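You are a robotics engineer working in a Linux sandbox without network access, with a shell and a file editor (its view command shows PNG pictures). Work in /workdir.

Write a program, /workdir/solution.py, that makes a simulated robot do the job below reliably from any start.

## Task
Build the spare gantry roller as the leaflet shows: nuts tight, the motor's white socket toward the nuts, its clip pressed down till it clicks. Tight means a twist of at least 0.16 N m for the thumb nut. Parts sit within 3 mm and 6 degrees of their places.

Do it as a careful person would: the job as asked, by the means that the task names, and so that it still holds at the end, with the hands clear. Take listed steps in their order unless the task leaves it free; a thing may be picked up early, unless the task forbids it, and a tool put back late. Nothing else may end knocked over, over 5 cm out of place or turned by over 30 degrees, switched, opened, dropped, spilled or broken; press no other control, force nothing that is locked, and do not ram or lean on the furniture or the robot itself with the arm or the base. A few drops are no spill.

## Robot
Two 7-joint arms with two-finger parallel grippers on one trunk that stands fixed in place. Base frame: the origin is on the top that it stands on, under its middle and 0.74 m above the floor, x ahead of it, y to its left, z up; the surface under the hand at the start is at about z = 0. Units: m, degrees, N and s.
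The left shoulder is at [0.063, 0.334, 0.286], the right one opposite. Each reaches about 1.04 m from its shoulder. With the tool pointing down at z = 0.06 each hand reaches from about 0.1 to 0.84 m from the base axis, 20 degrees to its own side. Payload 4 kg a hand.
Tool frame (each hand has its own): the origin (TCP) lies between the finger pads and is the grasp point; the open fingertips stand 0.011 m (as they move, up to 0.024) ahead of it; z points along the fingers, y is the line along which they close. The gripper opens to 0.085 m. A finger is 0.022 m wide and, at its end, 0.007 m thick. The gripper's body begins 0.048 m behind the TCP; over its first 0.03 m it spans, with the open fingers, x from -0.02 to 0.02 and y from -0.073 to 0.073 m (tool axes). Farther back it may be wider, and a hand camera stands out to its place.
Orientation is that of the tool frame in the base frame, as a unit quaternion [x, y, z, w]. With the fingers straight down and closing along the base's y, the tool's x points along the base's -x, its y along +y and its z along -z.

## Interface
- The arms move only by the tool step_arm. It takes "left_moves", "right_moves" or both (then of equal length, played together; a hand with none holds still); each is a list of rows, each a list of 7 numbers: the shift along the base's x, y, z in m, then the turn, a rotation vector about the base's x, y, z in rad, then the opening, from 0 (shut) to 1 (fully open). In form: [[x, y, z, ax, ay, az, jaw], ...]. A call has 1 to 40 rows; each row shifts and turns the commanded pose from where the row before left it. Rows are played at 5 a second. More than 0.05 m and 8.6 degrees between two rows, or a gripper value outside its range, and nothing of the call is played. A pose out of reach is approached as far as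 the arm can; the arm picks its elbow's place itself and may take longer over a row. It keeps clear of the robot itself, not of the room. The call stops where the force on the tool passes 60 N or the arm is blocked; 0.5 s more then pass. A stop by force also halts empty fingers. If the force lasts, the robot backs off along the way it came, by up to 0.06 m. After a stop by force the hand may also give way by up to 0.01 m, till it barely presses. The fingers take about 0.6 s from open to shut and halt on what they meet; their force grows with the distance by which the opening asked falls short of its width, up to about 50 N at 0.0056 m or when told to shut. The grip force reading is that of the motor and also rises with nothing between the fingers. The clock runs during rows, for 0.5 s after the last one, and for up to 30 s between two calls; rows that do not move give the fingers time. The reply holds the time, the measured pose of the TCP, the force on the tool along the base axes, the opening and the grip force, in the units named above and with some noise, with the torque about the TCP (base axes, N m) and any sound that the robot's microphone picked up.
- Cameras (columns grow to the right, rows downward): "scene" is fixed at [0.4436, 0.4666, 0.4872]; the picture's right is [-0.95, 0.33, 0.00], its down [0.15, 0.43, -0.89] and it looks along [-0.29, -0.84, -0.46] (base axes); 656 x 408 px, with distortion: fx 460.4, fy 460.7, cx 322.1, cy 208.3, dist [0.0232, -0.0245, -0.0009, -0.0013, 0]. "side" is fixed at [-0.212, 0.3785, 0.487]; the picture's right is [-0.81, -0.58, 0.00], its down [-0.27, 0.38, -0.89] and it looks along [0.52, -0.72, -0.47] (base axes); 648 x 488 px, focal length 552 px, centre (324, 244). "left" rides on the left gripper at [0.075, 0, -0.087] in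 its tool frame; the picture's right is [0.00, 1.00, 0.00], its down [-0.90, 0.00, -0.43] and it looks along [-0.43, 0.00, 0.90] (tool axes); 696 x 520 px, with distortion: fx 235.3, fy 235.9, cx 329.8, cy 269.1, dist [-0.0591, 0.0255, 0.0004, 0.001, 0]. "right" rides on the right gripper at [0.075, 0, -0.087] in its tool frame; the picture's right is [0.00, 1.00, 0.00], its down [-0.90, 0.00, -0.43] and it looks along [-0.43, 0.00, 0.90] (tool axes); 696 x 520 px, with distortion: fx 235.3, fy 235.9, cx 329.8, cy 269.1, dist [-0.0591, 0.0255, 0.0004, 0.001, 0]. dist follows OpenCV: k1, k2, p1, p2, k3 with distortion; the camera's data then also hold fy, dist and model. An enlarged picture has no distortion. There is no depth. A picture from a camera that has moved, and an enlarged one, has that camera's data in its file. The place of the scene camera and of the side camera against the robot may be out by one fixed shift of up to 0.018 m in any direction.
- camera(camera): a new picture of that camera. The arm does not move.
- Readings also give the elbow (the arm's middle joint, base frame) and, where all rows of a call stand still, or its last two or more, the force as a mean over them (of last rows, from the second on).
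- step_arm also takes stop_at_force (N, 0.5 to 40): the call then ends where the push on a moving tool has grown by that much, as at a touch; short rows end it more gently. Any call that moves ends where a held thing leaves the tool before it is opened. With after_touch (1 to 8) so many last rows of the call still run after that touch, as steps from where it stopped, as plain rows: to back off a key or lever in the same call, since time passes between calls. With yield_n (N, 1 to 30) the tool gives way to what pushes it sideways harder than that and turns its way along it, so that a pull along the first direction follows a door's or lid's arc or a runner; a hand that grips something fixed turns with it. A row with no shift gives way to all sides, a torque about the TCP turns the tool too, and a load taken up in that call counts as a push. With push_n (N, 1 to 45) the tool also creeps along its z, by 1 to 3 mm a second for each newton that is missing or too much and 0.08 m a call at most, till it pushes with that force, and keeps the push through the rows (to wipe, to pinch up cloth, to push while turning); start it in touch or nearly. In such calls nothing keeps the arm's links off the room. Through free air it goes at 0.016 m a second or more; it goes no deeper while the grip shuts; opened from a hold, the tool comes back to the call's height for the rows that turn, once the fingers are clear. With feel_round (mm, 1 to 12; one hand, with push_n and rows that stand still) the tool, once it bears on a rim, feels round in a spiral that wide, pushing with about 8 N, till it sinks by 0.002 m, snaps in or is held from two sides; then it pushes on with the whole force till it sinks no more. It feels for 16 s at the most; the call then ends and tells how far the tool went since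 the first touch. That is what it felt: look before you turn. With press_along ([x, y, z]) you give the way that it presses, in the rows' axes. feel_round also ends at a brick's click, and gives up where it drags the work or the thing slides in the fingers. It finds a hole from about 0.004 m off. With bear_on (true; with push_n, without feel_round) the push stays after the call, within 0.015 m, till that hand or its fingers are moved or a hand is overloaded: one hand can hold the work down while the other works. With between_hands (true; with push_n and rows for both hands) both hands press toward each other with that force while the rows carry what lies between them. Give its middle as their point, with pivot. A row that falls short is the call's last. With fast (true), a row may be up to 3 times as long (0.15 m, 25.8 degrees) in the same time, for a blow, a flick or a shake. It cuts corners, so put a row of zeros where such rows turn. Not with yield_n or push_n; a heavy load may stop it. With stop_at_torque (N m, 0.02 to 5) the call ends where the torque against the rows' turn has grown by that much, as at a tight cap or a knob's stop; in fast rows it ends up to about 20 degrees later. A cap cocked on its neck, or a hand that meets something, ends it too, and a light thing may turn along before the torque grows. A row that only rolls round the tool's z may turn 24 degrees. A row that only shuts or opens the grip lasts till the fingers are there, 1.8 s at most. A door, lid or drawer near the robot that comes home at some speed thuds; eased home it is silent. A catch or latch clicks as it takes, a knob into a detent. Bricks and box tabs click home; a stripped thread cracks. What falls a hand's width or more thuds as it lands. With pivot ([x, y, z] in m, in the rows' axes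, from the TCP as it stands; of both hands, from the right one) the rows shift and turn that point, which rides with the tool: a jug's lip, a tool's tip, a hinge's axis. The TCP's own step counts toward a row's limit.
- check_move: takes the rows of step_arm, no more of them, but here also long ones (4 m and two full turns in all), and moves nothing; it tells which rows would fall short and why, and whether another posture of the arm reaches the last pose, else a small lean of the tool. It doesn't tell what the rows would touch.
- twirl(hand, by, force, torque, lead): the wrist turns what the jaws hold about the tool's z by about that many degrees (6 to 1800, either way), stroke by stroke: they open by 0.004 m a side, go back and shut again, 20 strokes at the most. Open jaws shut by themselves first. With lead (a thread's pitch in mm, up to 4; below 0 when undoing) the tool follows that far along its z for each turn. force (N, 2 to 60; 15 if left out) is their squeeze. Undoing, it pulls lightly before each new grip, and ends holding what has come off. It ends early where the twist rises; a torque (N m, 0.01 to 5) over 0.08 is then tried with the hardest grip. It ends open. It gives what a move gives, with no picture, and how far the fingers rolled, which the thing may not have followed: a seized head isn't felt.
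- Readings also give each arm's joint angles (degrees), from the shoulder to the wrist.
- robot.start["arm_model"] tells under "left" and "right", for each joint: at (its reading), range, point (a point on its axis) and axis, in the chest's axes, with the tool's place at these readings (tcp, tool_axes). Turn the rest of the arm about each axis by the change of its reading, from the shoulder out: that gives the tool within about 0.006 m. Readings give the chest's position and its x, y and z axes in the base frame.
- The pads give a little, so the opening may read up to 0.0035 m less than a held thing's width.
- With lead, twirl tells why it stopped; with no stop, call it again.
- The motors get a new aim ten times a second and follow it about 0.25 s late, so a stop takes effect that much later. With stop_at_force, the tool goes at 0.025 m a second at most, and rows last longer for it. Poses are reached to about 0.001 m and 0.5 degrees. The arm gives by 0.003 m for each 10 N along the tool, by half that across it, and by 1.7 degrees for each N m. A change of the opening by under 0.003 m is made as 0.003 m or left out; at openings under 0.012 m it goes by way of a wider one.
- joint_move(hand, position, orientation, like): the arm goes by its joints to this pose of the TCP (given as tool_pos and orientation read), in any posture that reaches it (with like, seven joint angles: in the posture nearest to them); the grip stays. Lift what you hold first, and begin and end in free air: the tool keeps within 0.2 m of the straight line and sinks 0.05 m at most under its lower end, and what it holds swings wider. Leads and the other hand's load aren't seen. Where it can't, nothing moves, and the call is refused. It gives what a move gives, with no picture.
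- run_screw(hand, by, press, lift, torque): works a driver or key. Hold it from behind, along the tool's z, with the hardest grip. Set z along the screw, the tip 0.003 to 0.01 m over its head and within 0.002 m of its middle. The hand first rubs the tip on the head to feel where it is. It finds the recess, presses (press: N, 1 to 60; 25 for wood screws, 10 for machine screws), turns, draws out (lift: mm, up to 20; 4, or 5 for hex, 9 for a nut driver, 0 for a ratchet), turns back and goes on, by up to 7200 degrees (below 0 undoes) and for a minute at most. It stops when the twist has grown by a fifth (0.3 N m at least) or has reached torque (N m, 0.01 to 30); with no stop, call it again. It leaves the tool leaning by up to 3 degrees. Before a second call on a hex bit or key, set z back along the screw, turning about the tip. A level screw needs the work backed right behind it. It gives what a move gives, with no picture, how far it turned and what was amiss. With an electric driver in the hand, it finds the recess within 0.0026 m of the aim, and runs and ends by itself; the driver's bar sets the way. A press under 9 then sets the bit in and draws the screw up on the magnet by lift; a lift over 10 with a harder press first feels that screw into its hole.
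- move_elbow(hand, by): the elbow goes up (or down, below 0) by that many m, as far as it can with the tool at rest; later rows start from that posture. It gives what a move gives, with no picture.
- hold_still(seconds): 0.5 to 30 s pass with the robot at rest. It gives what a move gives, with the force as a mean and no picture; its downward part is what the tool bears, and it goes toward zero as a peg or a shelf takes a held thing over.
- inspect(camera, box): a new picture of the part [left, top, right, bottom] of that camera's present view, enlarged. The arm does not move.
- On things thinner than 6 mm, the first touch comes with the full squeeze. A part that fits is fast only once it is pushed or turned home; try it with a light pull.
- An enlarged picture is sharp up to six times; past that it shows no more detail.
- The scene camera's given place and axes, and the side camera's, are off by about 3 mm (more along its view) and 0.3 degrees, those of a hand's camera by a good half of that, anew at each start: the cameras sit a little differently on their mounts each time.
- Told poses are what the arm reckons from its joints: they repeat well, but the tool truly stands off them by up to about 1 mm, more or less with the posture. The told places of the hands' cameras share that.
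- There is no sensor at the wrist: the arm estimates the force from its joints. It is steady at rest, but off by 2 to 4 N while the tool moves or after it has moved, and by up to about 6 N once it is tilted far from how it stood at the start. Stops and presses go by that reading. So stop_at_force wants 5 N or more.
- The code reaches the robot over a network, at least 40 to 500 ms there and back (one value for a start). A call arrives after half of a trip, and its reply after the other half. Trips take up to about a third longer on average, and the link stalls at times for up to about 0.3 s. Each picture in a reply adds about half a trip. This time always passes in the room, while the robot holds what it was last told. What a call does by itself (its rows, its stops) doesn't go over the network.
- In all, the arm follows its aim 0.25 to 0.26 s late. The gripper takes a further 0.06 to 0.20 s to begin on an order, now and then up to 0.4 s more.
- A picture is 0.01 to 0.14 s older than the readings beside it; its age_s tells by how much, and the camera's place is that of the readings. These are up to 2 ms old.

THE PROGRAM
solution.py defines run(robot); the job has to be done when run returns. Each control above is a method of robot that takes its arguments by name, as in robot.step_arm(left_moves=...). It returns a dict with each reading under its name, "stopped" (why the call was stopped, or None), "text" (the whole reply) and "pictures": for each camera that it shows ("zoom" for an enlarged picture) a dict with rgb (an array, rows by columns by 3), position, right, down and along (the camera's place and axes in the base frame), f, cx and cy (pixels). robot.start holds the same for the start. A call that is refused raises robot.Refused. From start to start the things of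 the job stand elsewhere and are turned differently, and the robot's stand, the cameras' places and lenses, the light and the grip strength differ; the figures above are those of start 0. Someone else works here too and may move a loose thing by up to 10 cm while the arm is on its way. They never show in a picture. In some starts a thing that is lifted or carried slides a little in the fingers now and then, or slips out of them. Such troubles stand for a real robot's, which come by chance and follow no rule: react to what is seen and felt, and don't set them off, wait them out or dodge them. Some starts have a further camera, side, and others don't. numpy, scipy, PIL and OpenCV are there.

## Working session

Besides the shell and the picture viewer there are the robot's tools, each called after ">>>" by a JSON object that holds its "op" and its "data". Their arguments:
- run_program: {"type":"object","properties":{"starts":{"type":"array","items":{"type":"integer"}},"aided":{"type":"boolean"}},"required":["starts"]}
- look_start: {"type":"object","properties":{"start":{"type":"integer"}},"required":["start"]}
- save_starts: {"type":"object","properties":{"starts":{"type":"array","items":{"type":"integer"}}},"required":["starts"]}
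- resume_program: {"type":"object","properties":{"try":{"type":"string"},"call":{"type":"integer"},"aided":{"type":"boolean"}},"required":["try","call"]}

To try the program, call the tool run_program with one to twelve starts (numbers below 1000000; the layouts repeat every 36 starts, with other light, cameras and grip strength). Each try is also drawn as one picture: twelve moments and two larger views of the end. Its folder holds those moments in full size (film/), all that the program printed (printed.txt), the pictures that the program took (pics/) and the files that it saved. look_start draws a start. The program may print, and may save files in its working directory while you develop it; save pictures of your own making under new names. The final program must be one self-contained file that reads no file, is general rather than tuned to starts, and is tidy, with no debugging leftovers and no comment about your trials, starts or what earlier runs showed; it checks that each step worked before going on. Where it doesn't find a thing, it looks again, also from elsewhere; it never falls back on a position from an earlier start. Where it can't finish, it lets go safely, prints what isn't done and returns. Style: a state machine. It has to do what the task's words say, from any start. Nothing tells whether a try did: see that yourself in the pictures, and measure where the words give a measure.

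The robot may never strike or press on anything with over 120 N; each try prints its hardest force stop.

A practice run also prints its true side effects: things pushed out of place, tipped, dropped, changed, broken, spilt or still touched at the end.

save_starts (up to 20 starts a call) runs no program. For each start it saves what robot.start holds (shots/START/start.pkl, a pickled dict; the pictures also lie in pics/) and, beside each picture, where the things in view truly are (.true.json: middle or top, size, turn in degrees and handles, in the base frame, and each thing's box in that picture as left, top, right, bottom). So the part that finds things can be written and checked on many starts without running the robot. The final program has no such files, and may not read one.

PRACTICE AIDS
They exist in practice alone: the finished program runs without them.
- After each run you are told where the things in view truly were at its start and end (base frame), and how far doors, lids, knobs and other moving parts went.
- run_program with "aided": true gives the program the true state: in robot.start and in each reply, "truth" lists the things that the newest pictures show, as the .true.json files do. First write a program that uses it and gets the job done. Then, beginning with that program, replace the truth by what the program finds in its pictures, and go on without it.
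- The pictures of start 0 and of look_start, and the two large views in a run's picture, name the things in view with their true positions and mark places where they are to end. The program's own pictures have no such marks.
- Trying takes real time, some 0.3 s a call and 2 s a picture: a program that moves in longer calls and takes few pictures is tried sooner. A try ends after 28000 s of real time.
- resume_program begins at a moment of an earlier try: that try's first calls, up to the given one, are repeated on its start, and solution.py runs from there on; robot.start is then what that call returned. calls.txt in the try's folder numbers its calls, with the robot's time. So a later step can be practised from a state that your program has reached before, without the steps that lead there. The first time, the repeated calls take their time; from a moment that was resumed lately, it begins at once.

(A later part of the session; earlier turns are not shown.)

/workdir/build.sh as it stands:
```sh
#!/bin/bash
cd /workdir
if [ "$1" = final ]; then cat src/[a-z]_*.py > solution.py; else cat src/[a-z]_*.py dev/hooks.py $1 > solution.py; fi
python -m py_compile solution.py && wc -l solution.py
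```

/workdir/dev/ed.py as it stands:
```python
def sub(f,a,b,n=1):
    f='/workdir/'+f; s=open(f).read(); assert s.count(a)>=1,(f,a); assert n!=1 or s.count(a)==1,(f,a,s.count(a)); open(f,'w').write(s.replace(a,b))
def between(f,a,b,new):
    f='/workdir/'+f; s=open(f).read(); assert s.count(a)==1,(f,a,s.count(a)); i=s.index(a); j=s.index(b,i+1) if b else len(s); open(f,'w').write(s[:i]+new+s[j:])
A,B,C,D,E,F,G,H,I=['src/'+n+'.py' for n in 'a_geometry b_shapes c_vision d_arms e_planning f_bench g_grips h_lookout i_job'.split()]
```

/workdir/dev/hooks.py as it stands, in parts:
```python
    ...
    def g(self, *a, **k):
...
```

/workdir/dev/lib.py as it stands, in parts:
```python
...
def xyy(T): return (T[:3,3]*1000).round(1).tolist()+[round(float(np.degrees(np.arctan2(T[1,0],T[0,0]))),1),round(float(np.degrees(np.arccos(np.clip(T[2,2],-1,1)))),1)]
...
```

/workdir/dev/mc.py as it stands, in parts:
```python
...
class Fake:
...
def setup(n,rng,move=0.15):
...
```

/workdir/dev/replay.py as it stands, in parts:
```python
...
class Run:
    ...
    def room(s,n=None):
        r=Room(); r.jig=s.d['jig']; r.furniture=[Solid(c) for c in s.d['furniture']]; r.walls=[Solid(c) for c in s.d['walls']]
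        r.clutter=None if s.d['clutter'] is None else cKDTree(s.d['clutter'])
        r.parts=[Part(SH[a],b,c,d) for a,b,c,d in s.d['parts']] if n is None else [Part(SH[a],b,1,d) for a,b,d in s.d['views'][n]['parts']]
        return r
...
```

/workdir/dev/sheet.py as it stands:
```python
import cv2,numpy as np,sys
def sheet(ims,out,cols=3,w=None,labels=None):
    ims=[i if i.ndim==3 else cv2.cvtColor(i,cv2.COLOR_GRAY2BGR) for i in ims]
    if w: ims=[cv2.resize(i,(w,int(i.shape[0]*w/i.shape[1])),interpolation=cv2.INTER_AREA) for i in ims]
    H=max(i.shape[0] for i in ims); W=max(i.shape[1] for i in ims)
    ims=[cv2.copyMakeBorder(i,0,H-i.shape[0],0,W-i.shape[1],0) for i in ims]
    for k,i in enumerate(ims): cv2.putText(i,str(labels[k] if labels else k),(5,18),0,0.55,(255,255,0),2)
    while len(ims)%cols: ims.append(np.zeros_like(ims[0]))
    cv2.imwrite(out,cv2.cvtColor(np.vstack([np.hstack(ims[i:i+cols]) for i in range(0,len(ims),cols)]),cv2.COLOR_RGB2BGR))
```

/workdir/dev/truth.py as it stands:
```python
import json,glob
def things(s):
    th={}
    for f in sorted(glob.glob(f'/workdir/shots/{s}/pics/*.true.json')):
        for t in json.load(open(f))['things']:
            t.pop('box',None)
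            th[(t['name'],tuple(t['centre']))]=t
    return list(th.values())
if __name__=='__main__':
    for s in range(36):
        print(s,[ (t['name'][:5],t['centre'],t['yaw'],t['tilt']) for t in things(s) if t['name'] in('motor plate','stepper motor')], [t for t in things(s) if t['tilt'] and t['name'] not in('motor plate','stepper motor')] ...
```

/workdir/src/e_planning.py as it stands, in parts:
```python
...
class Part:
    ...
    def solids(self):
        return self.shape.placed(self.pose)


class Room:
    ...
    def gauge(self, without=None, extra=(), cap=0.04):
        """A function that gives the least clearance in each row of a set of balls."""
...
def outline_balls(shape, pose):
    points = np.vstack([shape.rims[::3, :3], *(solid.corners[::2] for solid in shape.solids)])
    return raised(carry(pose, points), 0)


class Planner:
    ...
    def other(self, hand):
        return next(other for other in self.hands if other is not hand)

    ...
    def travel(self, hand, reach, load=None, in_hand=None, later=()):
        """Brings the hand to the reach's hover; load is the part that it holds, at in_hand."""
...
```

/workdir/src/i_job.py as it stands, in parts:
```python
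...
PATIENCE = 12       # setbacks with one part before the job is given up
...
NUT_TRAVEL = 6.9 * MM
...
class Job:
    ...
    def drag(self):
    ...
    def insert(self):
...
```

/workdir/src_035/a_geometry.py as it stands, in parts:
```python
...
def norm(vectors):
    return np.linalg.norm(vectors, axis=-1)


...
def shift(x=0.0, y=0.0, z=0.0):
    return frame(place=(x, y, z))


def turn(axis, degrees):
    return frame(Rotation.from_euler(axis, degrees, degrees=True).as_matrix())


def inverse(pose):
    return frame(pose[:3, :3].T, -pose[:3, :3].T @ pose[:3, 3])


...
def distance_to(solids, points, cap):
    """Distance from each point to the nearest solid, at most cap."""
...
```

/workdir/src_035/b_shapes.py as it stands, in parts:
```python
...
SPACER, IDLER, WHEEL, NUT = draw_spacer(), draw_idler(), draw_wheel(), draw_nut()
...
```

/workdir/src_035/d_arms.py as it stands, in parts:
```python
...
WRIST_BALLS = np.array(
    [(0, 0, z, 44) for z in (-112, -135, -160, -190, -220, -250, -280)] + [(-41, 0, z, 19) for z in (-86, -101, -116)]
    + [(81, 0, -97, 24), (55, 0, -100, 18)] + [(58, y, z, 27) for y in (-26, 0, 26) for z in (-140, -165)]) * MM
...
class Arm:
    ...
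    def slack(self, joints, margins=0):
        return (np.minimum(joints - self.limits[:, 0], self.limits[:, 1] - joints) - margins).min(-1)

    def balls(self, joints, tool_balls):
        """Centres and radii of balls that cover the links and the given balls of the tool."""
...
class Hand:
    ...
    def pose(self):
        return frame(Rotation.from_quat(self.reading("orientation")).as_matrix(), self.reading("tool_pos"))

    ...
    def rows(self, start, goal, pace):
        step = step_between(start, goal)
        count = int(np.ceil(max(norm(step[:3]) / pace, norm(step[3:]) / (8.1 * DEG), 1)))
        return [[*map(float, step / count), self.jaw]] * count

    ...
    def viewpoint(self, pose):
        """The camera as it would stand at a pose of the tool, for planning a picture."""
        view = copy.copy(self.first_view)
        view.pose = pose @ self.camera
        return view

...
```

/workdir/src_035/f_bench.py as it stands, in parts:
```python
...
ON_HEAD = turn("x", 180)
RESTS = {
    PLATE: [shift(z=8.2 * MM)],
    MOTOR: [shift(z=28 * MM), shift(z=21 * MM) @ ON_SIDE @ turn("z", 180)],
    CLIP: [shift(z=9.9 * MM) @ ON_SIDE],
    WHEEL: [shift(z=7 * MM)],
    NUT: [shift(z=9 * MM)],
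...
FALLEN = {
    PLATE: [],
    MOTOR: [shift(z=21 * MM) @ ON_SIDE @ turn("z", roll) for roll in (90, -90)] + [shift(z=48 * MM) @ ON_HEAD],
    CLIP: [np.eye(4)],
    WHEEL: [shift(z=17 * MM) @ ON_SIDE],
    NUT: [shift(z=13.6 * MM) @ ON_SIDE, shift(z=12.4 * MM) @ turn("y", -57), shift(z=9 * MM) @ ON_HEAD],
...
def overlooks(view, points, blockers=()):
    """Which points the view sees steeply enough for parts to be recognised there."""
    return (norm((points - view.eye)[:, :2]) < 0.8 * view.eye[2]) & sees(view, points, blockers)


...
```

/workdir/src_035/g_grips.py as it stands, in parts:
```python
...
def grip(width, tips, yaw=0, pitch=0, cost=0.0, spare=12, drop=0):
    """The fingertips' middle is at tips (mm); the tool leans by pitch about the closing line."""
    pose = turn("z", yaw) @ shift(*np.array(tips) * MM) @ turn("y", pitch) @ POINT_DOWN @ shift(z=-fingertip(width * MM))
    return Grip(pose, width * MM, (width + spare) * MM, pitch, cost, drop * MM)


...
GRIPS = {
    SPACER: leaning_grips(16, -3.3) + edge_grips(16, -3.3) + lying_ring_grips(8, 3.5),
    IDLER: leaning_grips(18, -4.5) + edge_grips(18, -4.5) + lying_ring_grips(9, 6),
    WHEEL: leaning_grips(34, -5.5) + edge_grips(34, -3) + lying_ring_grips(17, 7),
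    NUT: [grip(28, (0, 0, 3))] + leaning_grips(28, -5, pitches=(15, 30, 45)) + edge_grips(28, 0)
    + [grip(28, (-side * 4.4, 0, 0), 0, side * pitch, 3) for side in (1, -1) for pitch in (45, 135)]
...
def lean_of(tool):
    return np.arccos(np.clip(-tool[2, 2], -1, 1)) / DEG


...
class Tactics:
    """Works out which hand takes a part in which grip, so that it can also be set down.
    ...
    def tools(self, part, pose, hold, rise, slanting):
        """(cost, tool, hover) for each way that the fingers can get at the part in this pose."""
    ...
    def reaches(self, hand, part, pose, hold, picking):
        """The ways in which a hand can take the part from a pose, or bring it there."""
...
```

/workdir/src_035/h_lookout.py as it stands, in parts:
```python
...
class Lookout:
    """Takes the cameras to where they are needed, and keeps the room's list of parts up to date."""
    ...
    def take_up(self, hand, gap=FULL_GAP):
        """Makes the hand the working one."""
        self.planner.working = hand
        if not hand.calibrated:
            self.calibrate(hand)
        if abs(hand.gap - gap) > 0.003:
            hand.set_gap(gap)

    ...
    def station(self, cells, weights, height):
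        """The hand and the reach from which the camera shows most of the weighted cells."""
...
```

```bash
cd /workdir; cat > dev/mc2.py <<'E'
"""the whole state machine on a kinematic mock, vision stubbed: python dev/mc2.py SEED DROPRATE STARTS.."""
from mc import *
import types,io,contextlib as cl,traceback,lib
class Mock(Fake):
    def step_arm(s,**k):
        j=s.job; r=Fake.step_arm(s,**k); h=j.hands['right_moves' in k]; n=h.name; jaw=r[n+'_finger_gap']
        if j.plan and h is j.plan.hand and (j.in_hand is not None or j.unfinished==j.revisit) and jaw<j.plan.grip.width:
            r[n+'_finger_gap']=j.plan.grip.width+(s.rng.uniform(-.0006,.0006) if j.unfinished==j.revisit and j.turned>1990 else 0)
        r[n+'_wrist_torque']=[0,0,.3]
        if k.get('push_n',0)>=25: r['text']='heard: snap'
        q=r[n+'_joint angles']
        if h.arm.slack(q)<0: s.notes.append('LIMIT %s %s'%(s.state,q.round()))
        s.check(h,q); return r
    def joint_move(s,hand,position,orientation,like):
        j=s.job; h=j.hands[hand=='right']; r=Fake.joint_move(s,hand,position,orientation,like)
        for q in np.linspace(h.joints,like,6)[1:]: s.check(h,q)
        if j.in_hand is not None and h is j.plan.hand and s.rng.random()<s.rate:
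            s.dropped=(j.plan.part,np.array(position)); r[hand+'_finger_gap']=0; r['stopped']='the held thing left the tool'
        return r
    def check(s,h,q):
        j=s.job; o=j.planner.other(h); c,r=h.arm.balls(q[None],WRIST_BALLS)
        d=(distance_to(o.arm.solids(o.joints),c[0],.2)-r).min()
        if d<0.0: s.notes.append('ARMS %s %.0f'%(s.state,d*1e3))
def whole(n,seed,rate):
    rng=np.random.default_rng(seed*100+n); import mc; mc.Fake=Mock; j=setup(n,rng); f=j.link.robot
    f.rng,f.rate,f.notes,f.state,f.dropped=rng,rate,[],'',None; L=j.lookout; room=j.room; truth=list(room.parts)
    j.planner.dice=np.random.default_rng(seed); ns=types.SimpleNamespace
    def calibrate(hand):
        L.picture=lambda *a,**k: ns(pose=hand.pose@hand.camera)
        keep=lib.search,lib.fit; lib.search=lambda *a:[(1,room.jig)]; lib.fit=lambda *a:ns(support=1,pose=room.jig)
        try: Lookout.calibrate(L,hand)
        finally: lib.search,lib.fit=keep
    L.calibrate=calibrate
    L.locate=lambda h,p: ns(score=1,pose=p.pose)
    L.in_fingers=lambda h,s,i: ns(support=1,pose=i)
    L.jig_from=lambda h,held: room.jig
    L.shows_seated=lambda h,p,seat: f.dropped is None and rng.random()>.1
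    L.on_bolt=lambda *a: 0.0
    def look_around(cells,weights,shapes,height=.35,fallen=False):
        hand,reach=L.station(cells,weights,height); L.take_up(hand); j.planner.travel(hand,reach)
        v=hand.viewpoint(hand.pose); v.blockers=[]; L.stations.append(v.eye); weights[overlooks(v,cells)]*=.1
        if f.dropped:
            p,at=f.dropped; f.dropped=None; sh=p.shape
            for _ in range(200):
                rests=RESTS[sh]+FALLEN[sh]; p.pose=shift(*at[:2]+rng.normal(size=2)*.07)@turn('z',rng.uniform(0,360))@rests[rng.integers(len(rests))]
                local=(inverse(room.jig)@p.pose)[:2,3]
                if room.gauge(p)(outline_balls(sh,p.pose)[None,:,:3],np.zeros(1))[0]>.001 and (local>(-.26,-.55)).all() and (local<(.35,.5)).all(): break
            f.notes.append('drop-%s'%sh.name)
        room.parts+= [p for p in truth if p not in room.parts]
        return []
    L.look_around=look_around
    j.surveyed=True; state=j.survey; lib.map_clutter=lambda v,r:r.clutter
    real=j.work; out=io.StringIO(); count=0
    with cl.redirect_stdout(out):
        while state:
            f.state=state.__name__; count+=1
            if state==j.give_up: f.notes.append('GAVEUP '+str([xyy(p.pose)+[round(lean_of(p.pose@ON_HEAD))] for p in truth if p.shape is j.todo[0][0] and not p.seated]))
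            if state==j.approach and not j.plan.to_seat: f.notes.append('aside-'+j.plan.part.shape.name)
            try:
                try: state=state()
                except Trouble as t:
                    if 'left the tool' not in str(t): f.notes.append('<%s: %s>'%(f.state,t))
                    j.setbacks+=1; state=j.recover if j.setbacks<=PATIENCE else j.give_up
            except Exception: f.notes.append('CRASH '+traceback.format_exc()); break
    notes=[(k,len(list(g))) for k,g in itertools.groupby(f.notes)]
    return ('ok ' if not j.todo else 'FAIL ')+' '.join(k+('*%d'%c if c>1 else '') for k,c in notes)
if __name__=='__main__':
    for n in map(int,sys.argv[3:]):
        t=time.time(); s=whole(n,int(sys.argv[1]),float(sys.argv[2])); print(n,s,'[%.0fs]'%(time.time()-t),flush=True)
E
cat dev/lib.py | head -30; cd dev; time python mc2.py 1 0 8
```

```text
"""loads src/*.py into one namespace for offline work"""
import glob, pickle, sys, time
sys.path.insert(0,'/workdir/dev')
for _f in sorted(glob.glob('/workdir/'+__import__('os').environ.get('SRC','src')+'/[a-z]_*.py')):
    exec(compile(open(_f).read(),_f,'exec'))
from sheet import sheet
from truth import things
np.set_printoptions(precision=4, suppress=True, linewidth=200)
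def start(s): return pickle.load(open(f'/workdir/shots/{s}/start.pkl','rb'))
def xyy(T): return (T[:3,3]*1000).round(1).tolist()+[round(float(np.degrees(np.arctan2(T[1,0],T[0,0]))),1),round(float(np.degrees(np.arccos(np.clip(T[2,2],-1,1)))),1)]
def over(view,items,scale=1,crop=None,gamma=0.75):
    im=cv2.resize((255*(view.rgb/255)**gamma).astype(np.uint8),None,fx=scale,fy=scale,interpolation=cv2.INTER_CUBIC)
    allp=[]
    for it in items:
        shape,pose=it[:2]; P,T,w=shape.edges(pose,view.eye,view.blockers+list(it[2] if len(it)>2 else []))
        uv=view.project(carry(pose,P))*scale; allp.append(uv)
        for (u,v),k in zip(uv,w):
            if 0<=u<im.shape[1] and 0<=v<im.shape[0]: im[int(v),int(u)]=(0,255,0) if k>.9 else (255,0,255); im[int(v),max(int(u)-1,0)]=im[int(v),int(u)]
    if crop is not None:
        uv=np.vstack(allp); a=np.maximum(uv.min(0)-crop,0).astype(int); b=(uv.max(0)+crop).astype(int); im=im[a[1]:b[1],a[0]:b[0]].copy()
    return im
def wire(view,solids,im=None,col=(0,255,0),scale=1):
    if im is None: im=cv2.resize((255*(view.rgb/255)**0.75).astype(np.uint8),None,fx=scale,fy=scale)
    for s in solids:
        C=s.corners; on=abs(C@s.planes[:,:3].T+s.planes[:,3])<2e-5
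        for i in range(len(C)):
            for j in range(i):
                if (on[i]&on[j]).sum()>=2:
                    P=C[i]+np.linspace(0,1,30)[:,None]*(C[j]-C[i]); P=P[(P-view.eye)@view.pose[:3,2]>0.02]
                    if len(P)>1: cv2.polylines(im,[np.clip(view.project(P)*scale,-5e3,5e3).astype(np.int32)],False,col,1)
8 FAIL <start_nut: the nut is not on the bolt's tip>*10 GAVEUP [[170.0, 150.0, 9.0, -45.0, 0.0, 0], [135.4, -408.2, 9.0, -0.3, 0.0, 0], [65.0, -162.0, 9.0, 67.5, 0.0, 0]] [42s]
real	0m42.963s
user	0m42.349s
sys	0m0.132s
```

```bash
cd /workdir/dev; python - <<'E'
from ed import *
sub('dev/mc2.py',"""j=s.job; r=Fake.step_arm(s,**k); h=j.hands['right_moves' in k]; n=h.name; jaw=r[n+'_finger_gap']
""","""j=s.job; h=j.hands['right_moves' in k]; n=h.name; touch=s.state=='insert' and j.plan.to_seat and j.plan.part.shape is NUT
        if touch: k[n+'_moves']=h.rows(h.order,shift(z=NUT_TRAVEL)@j.goal@inverse(j.in_hand),.005)
        r=Fake.step_arm(s,**k); jaw=r[n+'_finger_gap']
        if touch: r['stopped']='as much as was asked'
""")
E
export OMP_NUM_THREADS=1 OPENBLAS_NUM_THREADS=1; (python mc2.py 1 0 $(seq 0 17) > /tmp/m1.txt 2>&1 &  python mc2.py 1 0 $(seq 18 35) > /tmp/m2.txt 2>&1; wait); cat /tmp/m1.txt /tmp/m2.txt | cut -c1-400
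```

```text
Still running in the background as job /tmp/bash_jobs.1000/003f3d641919 (pid 32252).
```

```bash
cat /tmp/m1.txt /tmp/m2.txt | cut -c1-400
```

```text
0 ok aside-nut [49s]
1 ok aside-nut*2 [54s]
2 ok aside-clip [49s]
3 ok  [29s]
4 ok aside-nut aside-clip [31s]
5 ok  [32s]
6 ok aside-clip [23s]
7 FAIL <choose: no way to take the nut>*13 GAVEUP [[221.0, -419.0, 9.0, 38.6, 0.0, 0]] [72s]
8 ok aside-nut aside-clip [45s]
9 ok aside-clip [24s]
10 ok  [32s]
11 ok aside-nut*2 aside-clip [41s]
12 ok aside-nut [37s]
13 ok aside-nut aside-clip [25s]
14 FAIL <choose: no way to take the spacer>*13 GAVEUP [[58.3, 31.1, 5.0, -175.2, 0.0, 0]] [78s]
15 ok aside-clip [27s]
16 ok aside-nut aside-clip [63s]
17 ok  [29s]
18 ok aside-nut [35s]
19 ok aside-nut*3 aside-clip [102s]
20 ok aside-nut*2 <approach: no clear route for the right arm> aside-nut <bring: no clear route for the right arm> aside-clip [83s]
21 ok aside-nut [29s]
22 ok aside-nut aside-clip [27s]
23 ok aside-clip [26s]
24 ok aside-nut aside-clip [32s]
25 ok aside-plate aside-nut aside-clip [48s]
26 ok <verify: the nut is not on its seat> aside-motor aside-clip [26s]
27 ok aside-clip [23s]
28 ok aside-nut [50s]
29 ok aside-nut*2 aside-clip [38s]
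30 ok  [23s]
31 ok aside-nut [43s]
32 ok aside-nut*2 [46s]
33 ok aside-clip [27s]
34 ok aside-nut*3 [71s]
35 ok aside-plate aside-nut aside-clip [63s]
```

```bash
cd /workdir/dev; cat > /tmp/t.py <<'E'
import sys; sys.path.insert(0,'/workdir/dev')
from mc import *
for n,where in ((7,(221,-419)),(14,(58.3,31.1))):
    j=setup(n,np.random.default_rng(100+n)); room=j.room
    p=min(room.parts,key=lambda p:norm(p.pose[:2,3]*1e3-where))
    print(n,[(o.shape.name,xyy(o.pose)) for o in room.parts if norm((o.pose-p.pose)[:2,3])<.1])
    T=Tactics(j.planner,{h:0 for h in j.hands})
    print([(g.pitch,len(T.tools(p,p.pose,g,.075,True)),[len(T.reaches(h,p,p.pose,g,True)) for h in j.hands]) for g in GRIPS[p.shape] if T.tools(p,p.pose,g,.075,True)])
    print(T.drag(p))
E
python /tmp/t.py
```

```text
7 [('motor', [272.0, -372.0, 21.0, -171.9, 90.0]), ('nut', [221.0, -419.0, 9.0, 38.6, 0.0])]
[(0, 8, [0, 0]), (-45, 2, [0, 0]), (-30, 2, [0, 0]), (-15, 2, [0, 0]), (15, 2, [0, 0]), (30, 2, [0, 0]), (45, 2, [0, 0]), (0, 7, [0, 0]), (0, 7, [0, 0]), (45, 2, [0, 0]), (-45, 2, [0, 0])]
None
14 [('spacer', [58.3, 31.1, 5.0, -175.2, 0.0])]
[]
None
```

```bash
cd /workdir; ./build.sh; rm -rf src_035; cp -r src src_036; cd dev; export OMP_NUM_THREADS=1 OPENBLAS_NUM_THREADS=1; SRC=src_036 nohup nice python mc2.py 2 0.12 $(seq 0 35) > /tmp/m3.txt 2>&1 &
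```

```text
2489 solution.py
```

>>> {"op": "run_program", "data": {"starts": [152,148,172,150,163,147,149]}}

```text
start 152: the program ran to its end; ended at 1003 s after 443 calls; force stops 0; side effects: none; picture: runs/036_start152/film.png
truly, at the start (base frame, m): spacer middle [0.225, 0.086, 0.005], turned 172.0 degrees; spacer middle [0.226, 0.196, 0.005], turned -49.0 degrees; grooved wheel middle [0.298, 0.157, 0.007], turned 125.0 degrees; spacer middle [0.234, 0.137, 0.005], turned 49.0 degrees; spacer middle [0.131, 0.044, 0.005], turned 147.0 degrees; grooved wheel middle [0.299, 0.078, 0.007], turned 50.0 degrees; spacer middle [0.366, 0.291, 0.005], turned -165.0 degrees; spacer middle [0.21, -0.159, 0.005], turned -74.0 degrees; grooved wheel middle [0.456, 0.195, 0.007], turned -144.0 degrees; belt idler middle [0.184, 0.258, 0.006], turned 136.0 degrees; belt idler middle [0.399, 0.144, 0.006], turned 75.0 degrees; motor plate middle [0.228, -0.275, 0.024], turned 92.0 degrees; stepper motor middle [0.183, -0.52, 0.038], turned -132.0 degrees; thumb nut middle [0.492, -0.416, 0.009], turned -146.0 degrees; thumb nut middle [0.089, -0.432, 0.009], turned -101.0 degrees; thumb nut middle [0.065, -0.162, 0.009], turned 142.0 degrees
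truly, at the end (base frame, m): spacer middle [0.231, -0.072, 0.021], turned 154.0 degrees; spacer middle [0.231, -0.072, 0.045], turned -67.0 degrees; grooved wheel middle [0.231, -0.072, 0.033], turned 108.0 degrees; spacer middle [0.232, 0.012, 0.045], turned 47.0 degrees; spacer middle [0.18, -0.029, 0.021], turned 131.0 degrees; grooved wheel middle [0.232, 0.012, 0.033], turned 62.0 degrees; spacer middle [0.18, -0.029, 0.045], turned -168.0 degrees; spacer middle [0.231, 0.012, 0.021], turned -49.0 degrees; grooved wheel middle [0.18, -0.029, 0.033], turned -145.0 degrees; belt idler middle [0.257, -0.044, 0.037], turned 121.0 degrees; belt idler middle [0.257, -0.016, 0.037], turned 77.0 degrees; motor plate middle [0.234, -0.03, 0.061], turned -91.0 degrees; stepper motor middle [0.276, -0.03, 0.067], turned -91.0 degrees; thumb nut middle [0.232, 0.012, 0.067], turned -173.0 degrees; thumb nut middle [0.179, -0.029, 0.067], turned -165.0 degrees; thumb nut middle [0.23, -0.072, 0.067], turned 67.0 degrees
bring: no clear route for the right arm
The gantry roller is built.

start 148: the program ran to its end; ended at 999 s after 449 calls; force stops 0; side effects: none; picture: runs/036_start148/film.png
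truly, at the start (base frame, m): spacer middle [0.229, 0.272, 0.005], turned 128.0 degrees; spacer middle [0.254, 0.106, 0.005], turned -124.0 degrees; grooved wheel middle [0.394, -0.154, 0.007], turned 20.0 degrees; spacer middle [0.314, 0.104, 0.005], turned -169.0 degrees; spacer middle [0.33, 0.37, 0.005], turned 53.0 degrees; grooved wheel middle [0.144, 0.024, 0.007], turned 162.0 degrees; spacer middle [0.161, -0.063, 0.005], turned 77.0 degrees; spacer middle [0.142, 0.335, 0.005], turned -102.0 degrees; grooved wheel middle [0.411, -0.082, 0.007], turned 163.0 degrees; belt idler middle [0.198, 0.229, 0.006], turned -164.0 degrees; belt idler middle [0.21, 0.165, 0.006], turned 82.0 degrees; motor plate middle [0.276, -0.234, 0.023], turned -161.0 degrees; stepper motor middle [0.077, -0.13, 0.038], turned 94.0 degrees; thumb nut middle [0.142, -0.153, 0.009], turned -151.0 degrees; thumb nut middle [0.368, -0.405, 0.009], turned 159.0 degrees; thumb nut middle [0.12, -0.215, 0.009], turned 66.0 degrees
truly, at the end (base frame, m): spacer middle [0.281, 0.012, 0.045], turned 112.0 degrees; spacer middle [0.28, -0.072, 0.021], turned -141.0 degrees; grooved wheel middle [0.229, -0.03, 0.033], turned 54.0 degrees; spacer middle [0.229, -0.03, 0.021], turned -171.0 degrees; spacer middle [0.28, -0.072, 0.045], turned 81.0 degrees; grooved wheel middle [0.281, 0.012, 0.033], turned 132.0 degrees; spacer middle [0.281, 0.012, 0.021], turned 60.0 degrees; spacer middle [0.229, -0.03, 0.045], turned -66.0 degrees; grooved wheel middle [0.28, -0.072, 0.033], turned -171.0 degrees; belt idler middle [0.307, -0.045, 0.037], turned 142.0 degrees; belt idler middle [0.307, -0.017, 0.037], turned 68.0 degrees; motor plate middle [0.283, -0.031, 0.061], turned -91.0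 degrees; stepper motor middle [0.325, -0.032, 0.067], turned -91.0 degrees; thumb nut middle [0.28, -0.072, 0.067], turned 156.0 degrees; thumb nut middle [0.281, 0.012, 0.067], turned 135.0 degrees; thumb nut middle [0.229, -0.03, 0.067], turned 78.0 degrees
pick: the fingers did not get the nut
insert: the clip does not go down
The gantry roller is built.

start 172: the program ran to its end; ended at 1031 s after 424 calls; force stops 0; side effects: none; picture: runs/036_start172/film.png
truly, at the start (base frame, m): spacer middle [0.151, -0.273, 0.005], turned 39.0 degrees; spacer middle [0.1, -0.05, 0.005], turned -14.0 degrees; grooved wheel middle [0.424, -0.236, 0.007], turned -141.0 degrees; spacer middle [0.268, 0.134, 0.005], turned 61.0 degrees; spacer middle [0.342, 0.066, 0.005], turned 12.0 degrees; grooved wheel middle [0.356, -0.035, 0.007], turned 8.0 degrees; spacer middle [0.174, -0.205, 0.005], turned -80.0 degrees; spacer middle [0.339, -0.086, 0.005], turned -122.0 degrees; grooved wheel middle [0.421, -0.038, 0.007], turned 152.0 degrees; belt idler middle [0.203, -0.09, 0.006], turned -118.0 degrees; belt idler middle [0.165, 0.143, 0.006], turned -49.0 degrees; motor plate middle [0.225, -0.418, 0.022], turned -180.0 degrees; stepper motor middle [0.147, -0.606, 0.038], turned -114.0 degrees; thumb nut middle [0.468, -0.531, 0.009], turned 59.0 degrees; thumb nut middle [0.198, -0.537, 0.009], turned -179.0 degrees; thumb nut middle [0.215, -0.67, 0.009], turned 130.0 degrees
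truly, at the end (base frame, m): spacer middle [0.28, -0.271, 0.045], turned 33.0 degrees; spacer middle [0.282, -0.187, 0.045], turned 0.0 degrees; grooved wheel middle [0.282, -0.188, 0.033], turned -144.0 degrees; spacer middle [0.23, -0.229, 0.021], turned 167.0 degrees; spacer middle [0.28, -0.272, 0.021], turned -97.0 degrees; grooved wheel middle [0.28, -0.272, 0.033], turned 27.0 degrees; spacer middle [0.23, -0.229, 0.045], turned -80.0 degrees; spacer middle [0.282, -0.188, 0.021], turned -125.0 degrees; grooved wheel middle [0.23, -0.229, 0.033], turned 92.0 degrees; belt idler middle [0.307, -0.216, 0.037], turned 177.0 degrees; belt idler middle [0.307, -0.244, 0.037], turned -135.0 degrees; motor plate middle [0.284, -0.23, 0.061], turned -91.0 degrees; stepper motor middle [0.326, -0.23, 0.067], turned -91.0 degrees; thumb nut middle [0.282, -0.188, 0.067], turned -18.0 degrees; thumb nut middle [0.23, -0.229, 0.067], turned -69.0 degrees; thumb nut middle [0.28, -0.272, 0.067], turned 174.0 degrees
The gantry roller is built.

start 150: the program ran to its end; ended at 948 s after 454 calls; force stops 0; side effects: none; picture: runs/036_start150/film.png
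truly, at the start (base frame, m): spacer middle [0.175, -0.001, 0.005], turned 73.0 degrees; spacer middle [0.145, 0.066, 0.005], turned -47.0 degrees; grooved wheel middle [0.097, 0.228, 0.007], turned -19.0 degrees; spacer middle [0.366, 0.093, 0.005], turned -129.0 degrees; spacer middle [0.167, 0.132, 0.005], turned 68.0 degrees; grooved wheel middle [0.232, 0.313, 0.007], turned 7.0 degrees; spacer middle [0.303, 0.086, 0.005], turned -106.0 degrees; spacer middle [0.323, 0.188, 0.005], turned 107.0 degrees; grooved wheel middle [0.37, 0.153, 0.007], turned -15.0 degrees; belt idler middle [0.381, 0.032, 0.006], turned -28.0 degrees; belt idler middle [0.398, 0.248, 0.006], turned -85.0 degrees; motor plate middle [0.369, -0.206, 0.022], turned -102.0 degrees; stepper motor middle [0.463, -0.345, 0.038], turned -74.0 degrees; thumb nut middle [0.151, -0.052, 0.009], turned -21.0 degrees; thumb nut middle [0.471, -0.41, 0.009], turned -123.0 degrees; thumb nut middle [0.413, -0.461, 0.009], turned -156.0 degrees
truly, at the end (base frame, m): spacer middle [0.281, -0.072, 0.021], turned 54.0 degrees; spacer middle [0.282, 0.013, 0.045], turned -64.0 degrees; grooved wheel middle [0.281, -0.072, 0.033], turned -168.0 degrees; spacer middle [0.23, -0.029, 0.021], turned -128.0 degrees; spacer middle [0.281, -0.072, 0.045], turned 37.0 degrees; grooved wheel middle [0.23, -0.029, 0.033], turned -1.0 degrees; spacer middle [0.282, 0.012, 0.021], turned 179.0 degrees; spacer middle [0.23, -0.029, 0.045], turned 105.0 degrees; grooved wheel middle [0.282, 0.012, 0.033], turned -46.0 degrees; belt idler middle [0.307, -0.044, 0.037], turned 39.0 degrees; belt idler middle [0.308, -0.016, 0.037], turned -100.0 degrees; motor plate middle [0.284, -0.029, 0.061], turned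 -91.0 degrees; stepper motor middle [0.326, -0.029, 0.067], turned -91.0 degrees; thumb nut middle [0.282, 0.012, 0.067], turned -81.0 degrees; thumb nut middle [0.281, -0.072, 0.067], turned -92.0 degrees; thumb nut middle [0.23, -0.029, 0.067], turned 139.0 degrees
pick: the right arm was stopped: stopped in row 8 (right hand): the held thing left the tool; the commanded pose is now the measured one
bring: the right arm was stopped: stopped (right hand): the held thing left the tool; the commanded pose is now the measured one
The gantry roller is built.

start 163: the program ran to its end; ended at 1236 s after 483 calls; force stops 0; side effects: none; picture: runs/036_start163/film.png
truly, at the start (base frame, m): spacer middle [0.087, -0.177, 0.005], turned 89.0 degrees; spacer middle [0.257, -0.387, 0.005], turned 109.0 degrees; grooved wheel middle [0.388, -0.03, 0.007], turned -160.0 degrees; spacer middle [0.379, 0.076, 0.005], turned -131.0 degrees; spacer middle [0.265, -0.063, 0.005], turned 1.0 degrees; grooved wheel middle [0.049, -0.12, 0.007], turned 65.0 degrees; spacer middle [0.155, -0.072, 0.005], turned 29.0 degrees; spacer middle [0.254, -0.126, 0.005], turned 24.0 degrees; grooved wheel middle [0.35, -0.199, 0.007], turned 113.0 degrees; belt idler middle [0.296, -0.166, 0.006], turned -34.0 degrees; belt idler middle [0.228, -0.049, 0.006], turned 42.0 degrees; motor plate middle [0.152, -0.504, 0.025], turned 107.0 degrees; stepper motor middle [0.065, -0.622, 0.038], turned -178.0 degrees; thumb nut middle [0.142, -0.38, 0.009], turned 122.0 degrees; thumb nut middle [0.34, -0.481, 0.009], turned -131.0 degrees; thumb nut middle [0.392, -0.594, 0.009], turned 43.0 degrees
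truly, at the end (base frame, m): spacer middle [0.231, -0.322, 0.045], turned 87.0 degrees; spacer middle [0.18, -0.28, 0.045], turned -174.0 degrees; grooved wheel middle [0.18, -0.28, 0.033], turned 111.0 degrees; spacer middle [0.231, -0.322, 0.021], turned 105.0 degrees; spacer middle [0.18, -0.28, 0.021], turned 16.0 degrees; grooved wheel middle [0.231, -0.322, 0.033], turned 75.0 degrees; spacer middle [0.232, -0.238, 0.045], turned 42.0 degrees; spacer middle [0.232, -0.238, 0.021], turned 35.0 degrees; grooved wheel middle [0.232, -0.238, 0.033], turned 80.0 degrees; belt idler middle [0.258, -0.294, 0.037], turned -68.0 degrees; belt idler middle [0.258, -0.266, 0.037], turned 82.0 degrees; motor plate middle [0.234, -0.28, 0.061], turned -90.0 degrees; stepper motor middle [0.277, -0.28, 0.067], turned -90.0 degrees; thumb nut middle [0.18, -0.28, 0.067], turned -64.0 degrees; thumb nut middle [0.231, -0.238, 0.067], turned -94.0 degrees; thumb nut middle [0.231, -0.322, 0.067], turned 112.0 degrees
The gantry roller is built.

start 147: the program ran to its end; ended at 1023 s after 467 calls; force stops 0; side effects: none; picture: runs/036_start147/film.png
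truly, at the start (base frame, m): spacer middle [0.462, 0.136, 0.005], turned -115.0 degrees; spacer middle [0.427, 0.062, 0.005], turned -155.0 degrees; grooved wheel middle [0.222, 0.114, 0.007], turned 111.0 degrees; spacer middle [0.046, 0.132, 0.005], turned 176.0 degrees; spacer middle [0.059, 0.258, 0.005], turned 132.0 degrees; grooved wheel middle [0.309, 0.229, 0.007], turned 157.0 degrees; spacer middle [0.178, -0.1, 0.005], turned -132.0 degrees; spacer middle [0.248, 0.166, 0.005], turned -14.0 degrees; grooved wheel middle [0.334, 0.352, 0.007], turned 64.0 degrees; belt idler middle [0.425, 0.201, 0.006], turned -166.0 degrees; belt idler middle [0.079, 0.055, 0.006], turned -67.0 degrees; motor plate middle [0.375, -0.2, 0.019], turned 14.0 degrees; stepper motor middle [0.245, -0.52, 0.038], turned -109.0 degrees; thumb nut middle [0.518, -0.405, 0.009], turned -84.0 degrees; thumb nut middle [0.181, -0.291, 0.009], turned 17.0 degrees; thumb nut middle [0.266, -0.311, 0.009], turned -158.0 degrees
truly, at the end (base frame, m): spacer middle [0.28, -0.072, 0.045], turned -115.0 degrees; spacer middle [0.28, -0.072, 0.021], turned -156.0 degrees; grooved wheel middle [0.282, 0.012, 0.033], turned 94.0 degrees; spacer middle [0.282, 0.012, 0.045], turned 130.0 degrees; spacer middle [0.23, -0.029, 0.045], turned 159.0 degrees; grooved wheel middle [0.28, -0.072, 0.033], turned 159.0 degrees; spacer middle [0.281, 0.012, 0.021], turned -152.0 degrees; spacer middle [0.229, -0.029, 0.021], turned -30.0 degrees; grooved wheel middle [0.229, -0.029, 0.033], turned 15.0 degrees; belt idler middle [0.307, -0.016, 0.037], turned -174.0 degrees; belt idler middle [0.307, -0.044, 0.037], turned -40.0 degrees; motor plate middle [0.284, -0.03, 0.061], turned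 -91.0 degrees; stepper motor middle [0.326, -0.031, 0.067], turned -91.0 degrees; thumb nut middle [0.282, 0.012, 0.067], turned -168.0 degrees; thumb nut middle [0.23, -0.029, 0.067], turned -59.0 degrees; thumb nut middle [0.28, -0.072, 0.067], turned 126.0 degrees
pick: the right arm was stopped: stopped in row 8 (right hand): the held thing left the tool; the commanded pose is now the measured one
pick: the left arm was stopped: stopped in row 7 (left hand): the held thing left the tool; the commanded pose is now the measured one
The gantry roller is built.

start 149: the program ran to its end; ended at 850 s after 412 calls; force stops 0; side effects: none; picture: runs/036_start149/film.png
truly, at the start (base frame, m): spacer middle [0.363, 0.226, 0.005], turned 53.0 degrees; spacer middle [0.259, 0.275, 0.005], turned 108.0 degrees; grooved wheel middle [0.365, 0.093, 0.007], turned -179.0 degrees; spacer middle [0.243, 0.092, 0.005], turned 38.0 degrees; spacer middle [0.253, 0.155, 0.005], turned -24.0 degrees; grooved wheel middle [0.44, 0.049, 0.007], turned -112.0 degrees; spacer middle [0.094, -0.021, 0.005], turned -122.0 degrees; spacer middle [0.46, 0.229, 0.005], turned 25.0 degrees; grooved wheel middle [0.186, 0.271, 0.007], turned -114.0 degrees; belt idler middle [0.126, 0.041, 0.006], turned -102.0 degrees; belt idler middle [0.219, 0.194, 0.006], turned 160.0 degrees; motor plate middle [0.335, -0.209, 0.02], turned -99.0 degrees; stepper motor middle [0.45, -0.383, 0.038], turned -167.0 degrees; thumb nut middle [0.405, -0.152, 0.009], turned 56.0 degrees; thumb nut middle [0.168, -0.042, 0.009], turned -165.0 degrees; thumb nut middle [0.448, -0.249, 0.009], turned 74.0 degrees
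truly, at the end (base frame, m): spacer middle [0.23, -0.029, 0.021], turned 53.0 degrees; spacer middle [0.281, 0.012, 0.045], turned 89.0 degrees; grooved wheel middle [0.281, 0.012, 0.033], turned 179.0 degrees; spacer middle [0.281, 0.012, 0.021], turned 22.0 degrees; spacer middle [0.28, -0.072, 0.021], turned -42.0 degrees; grooved wheel middle [0.28, -0.072, 0.033], turned -114.0 degrees; spacer middle [0.23, -0.029, 0.045], turned -121.0 degrees; spacer middle [0.28, -0.071, 0.045], turned 27.0 degrees; grooved wheel middle [0.23, -0.029, 0.033], turned -112.0 degrees; belt idler middle [0.307, -0.044, 0.037], turned -162.0 degrees; belt idler middle [0.307, -0.016, 0.037], turned 110.0 degrees; motor plate middle [0.283, -0.03, 0.061], turned -91.0 degrees; stepper motor middle [0.325, -0.03, 0.067], turned -91.0 degrees; thumb nut middle [0.28, -0.072, 0.067], turned 12.0 degrees; thumb nut middle [0.281, 0.012, 0.067], turned 6.0 degrees; thumb nut middle [0.229, -0.029, 0.067], turned 9.0 degrees
pick: the fingers did not get the idler
The gantry roller is built.
```

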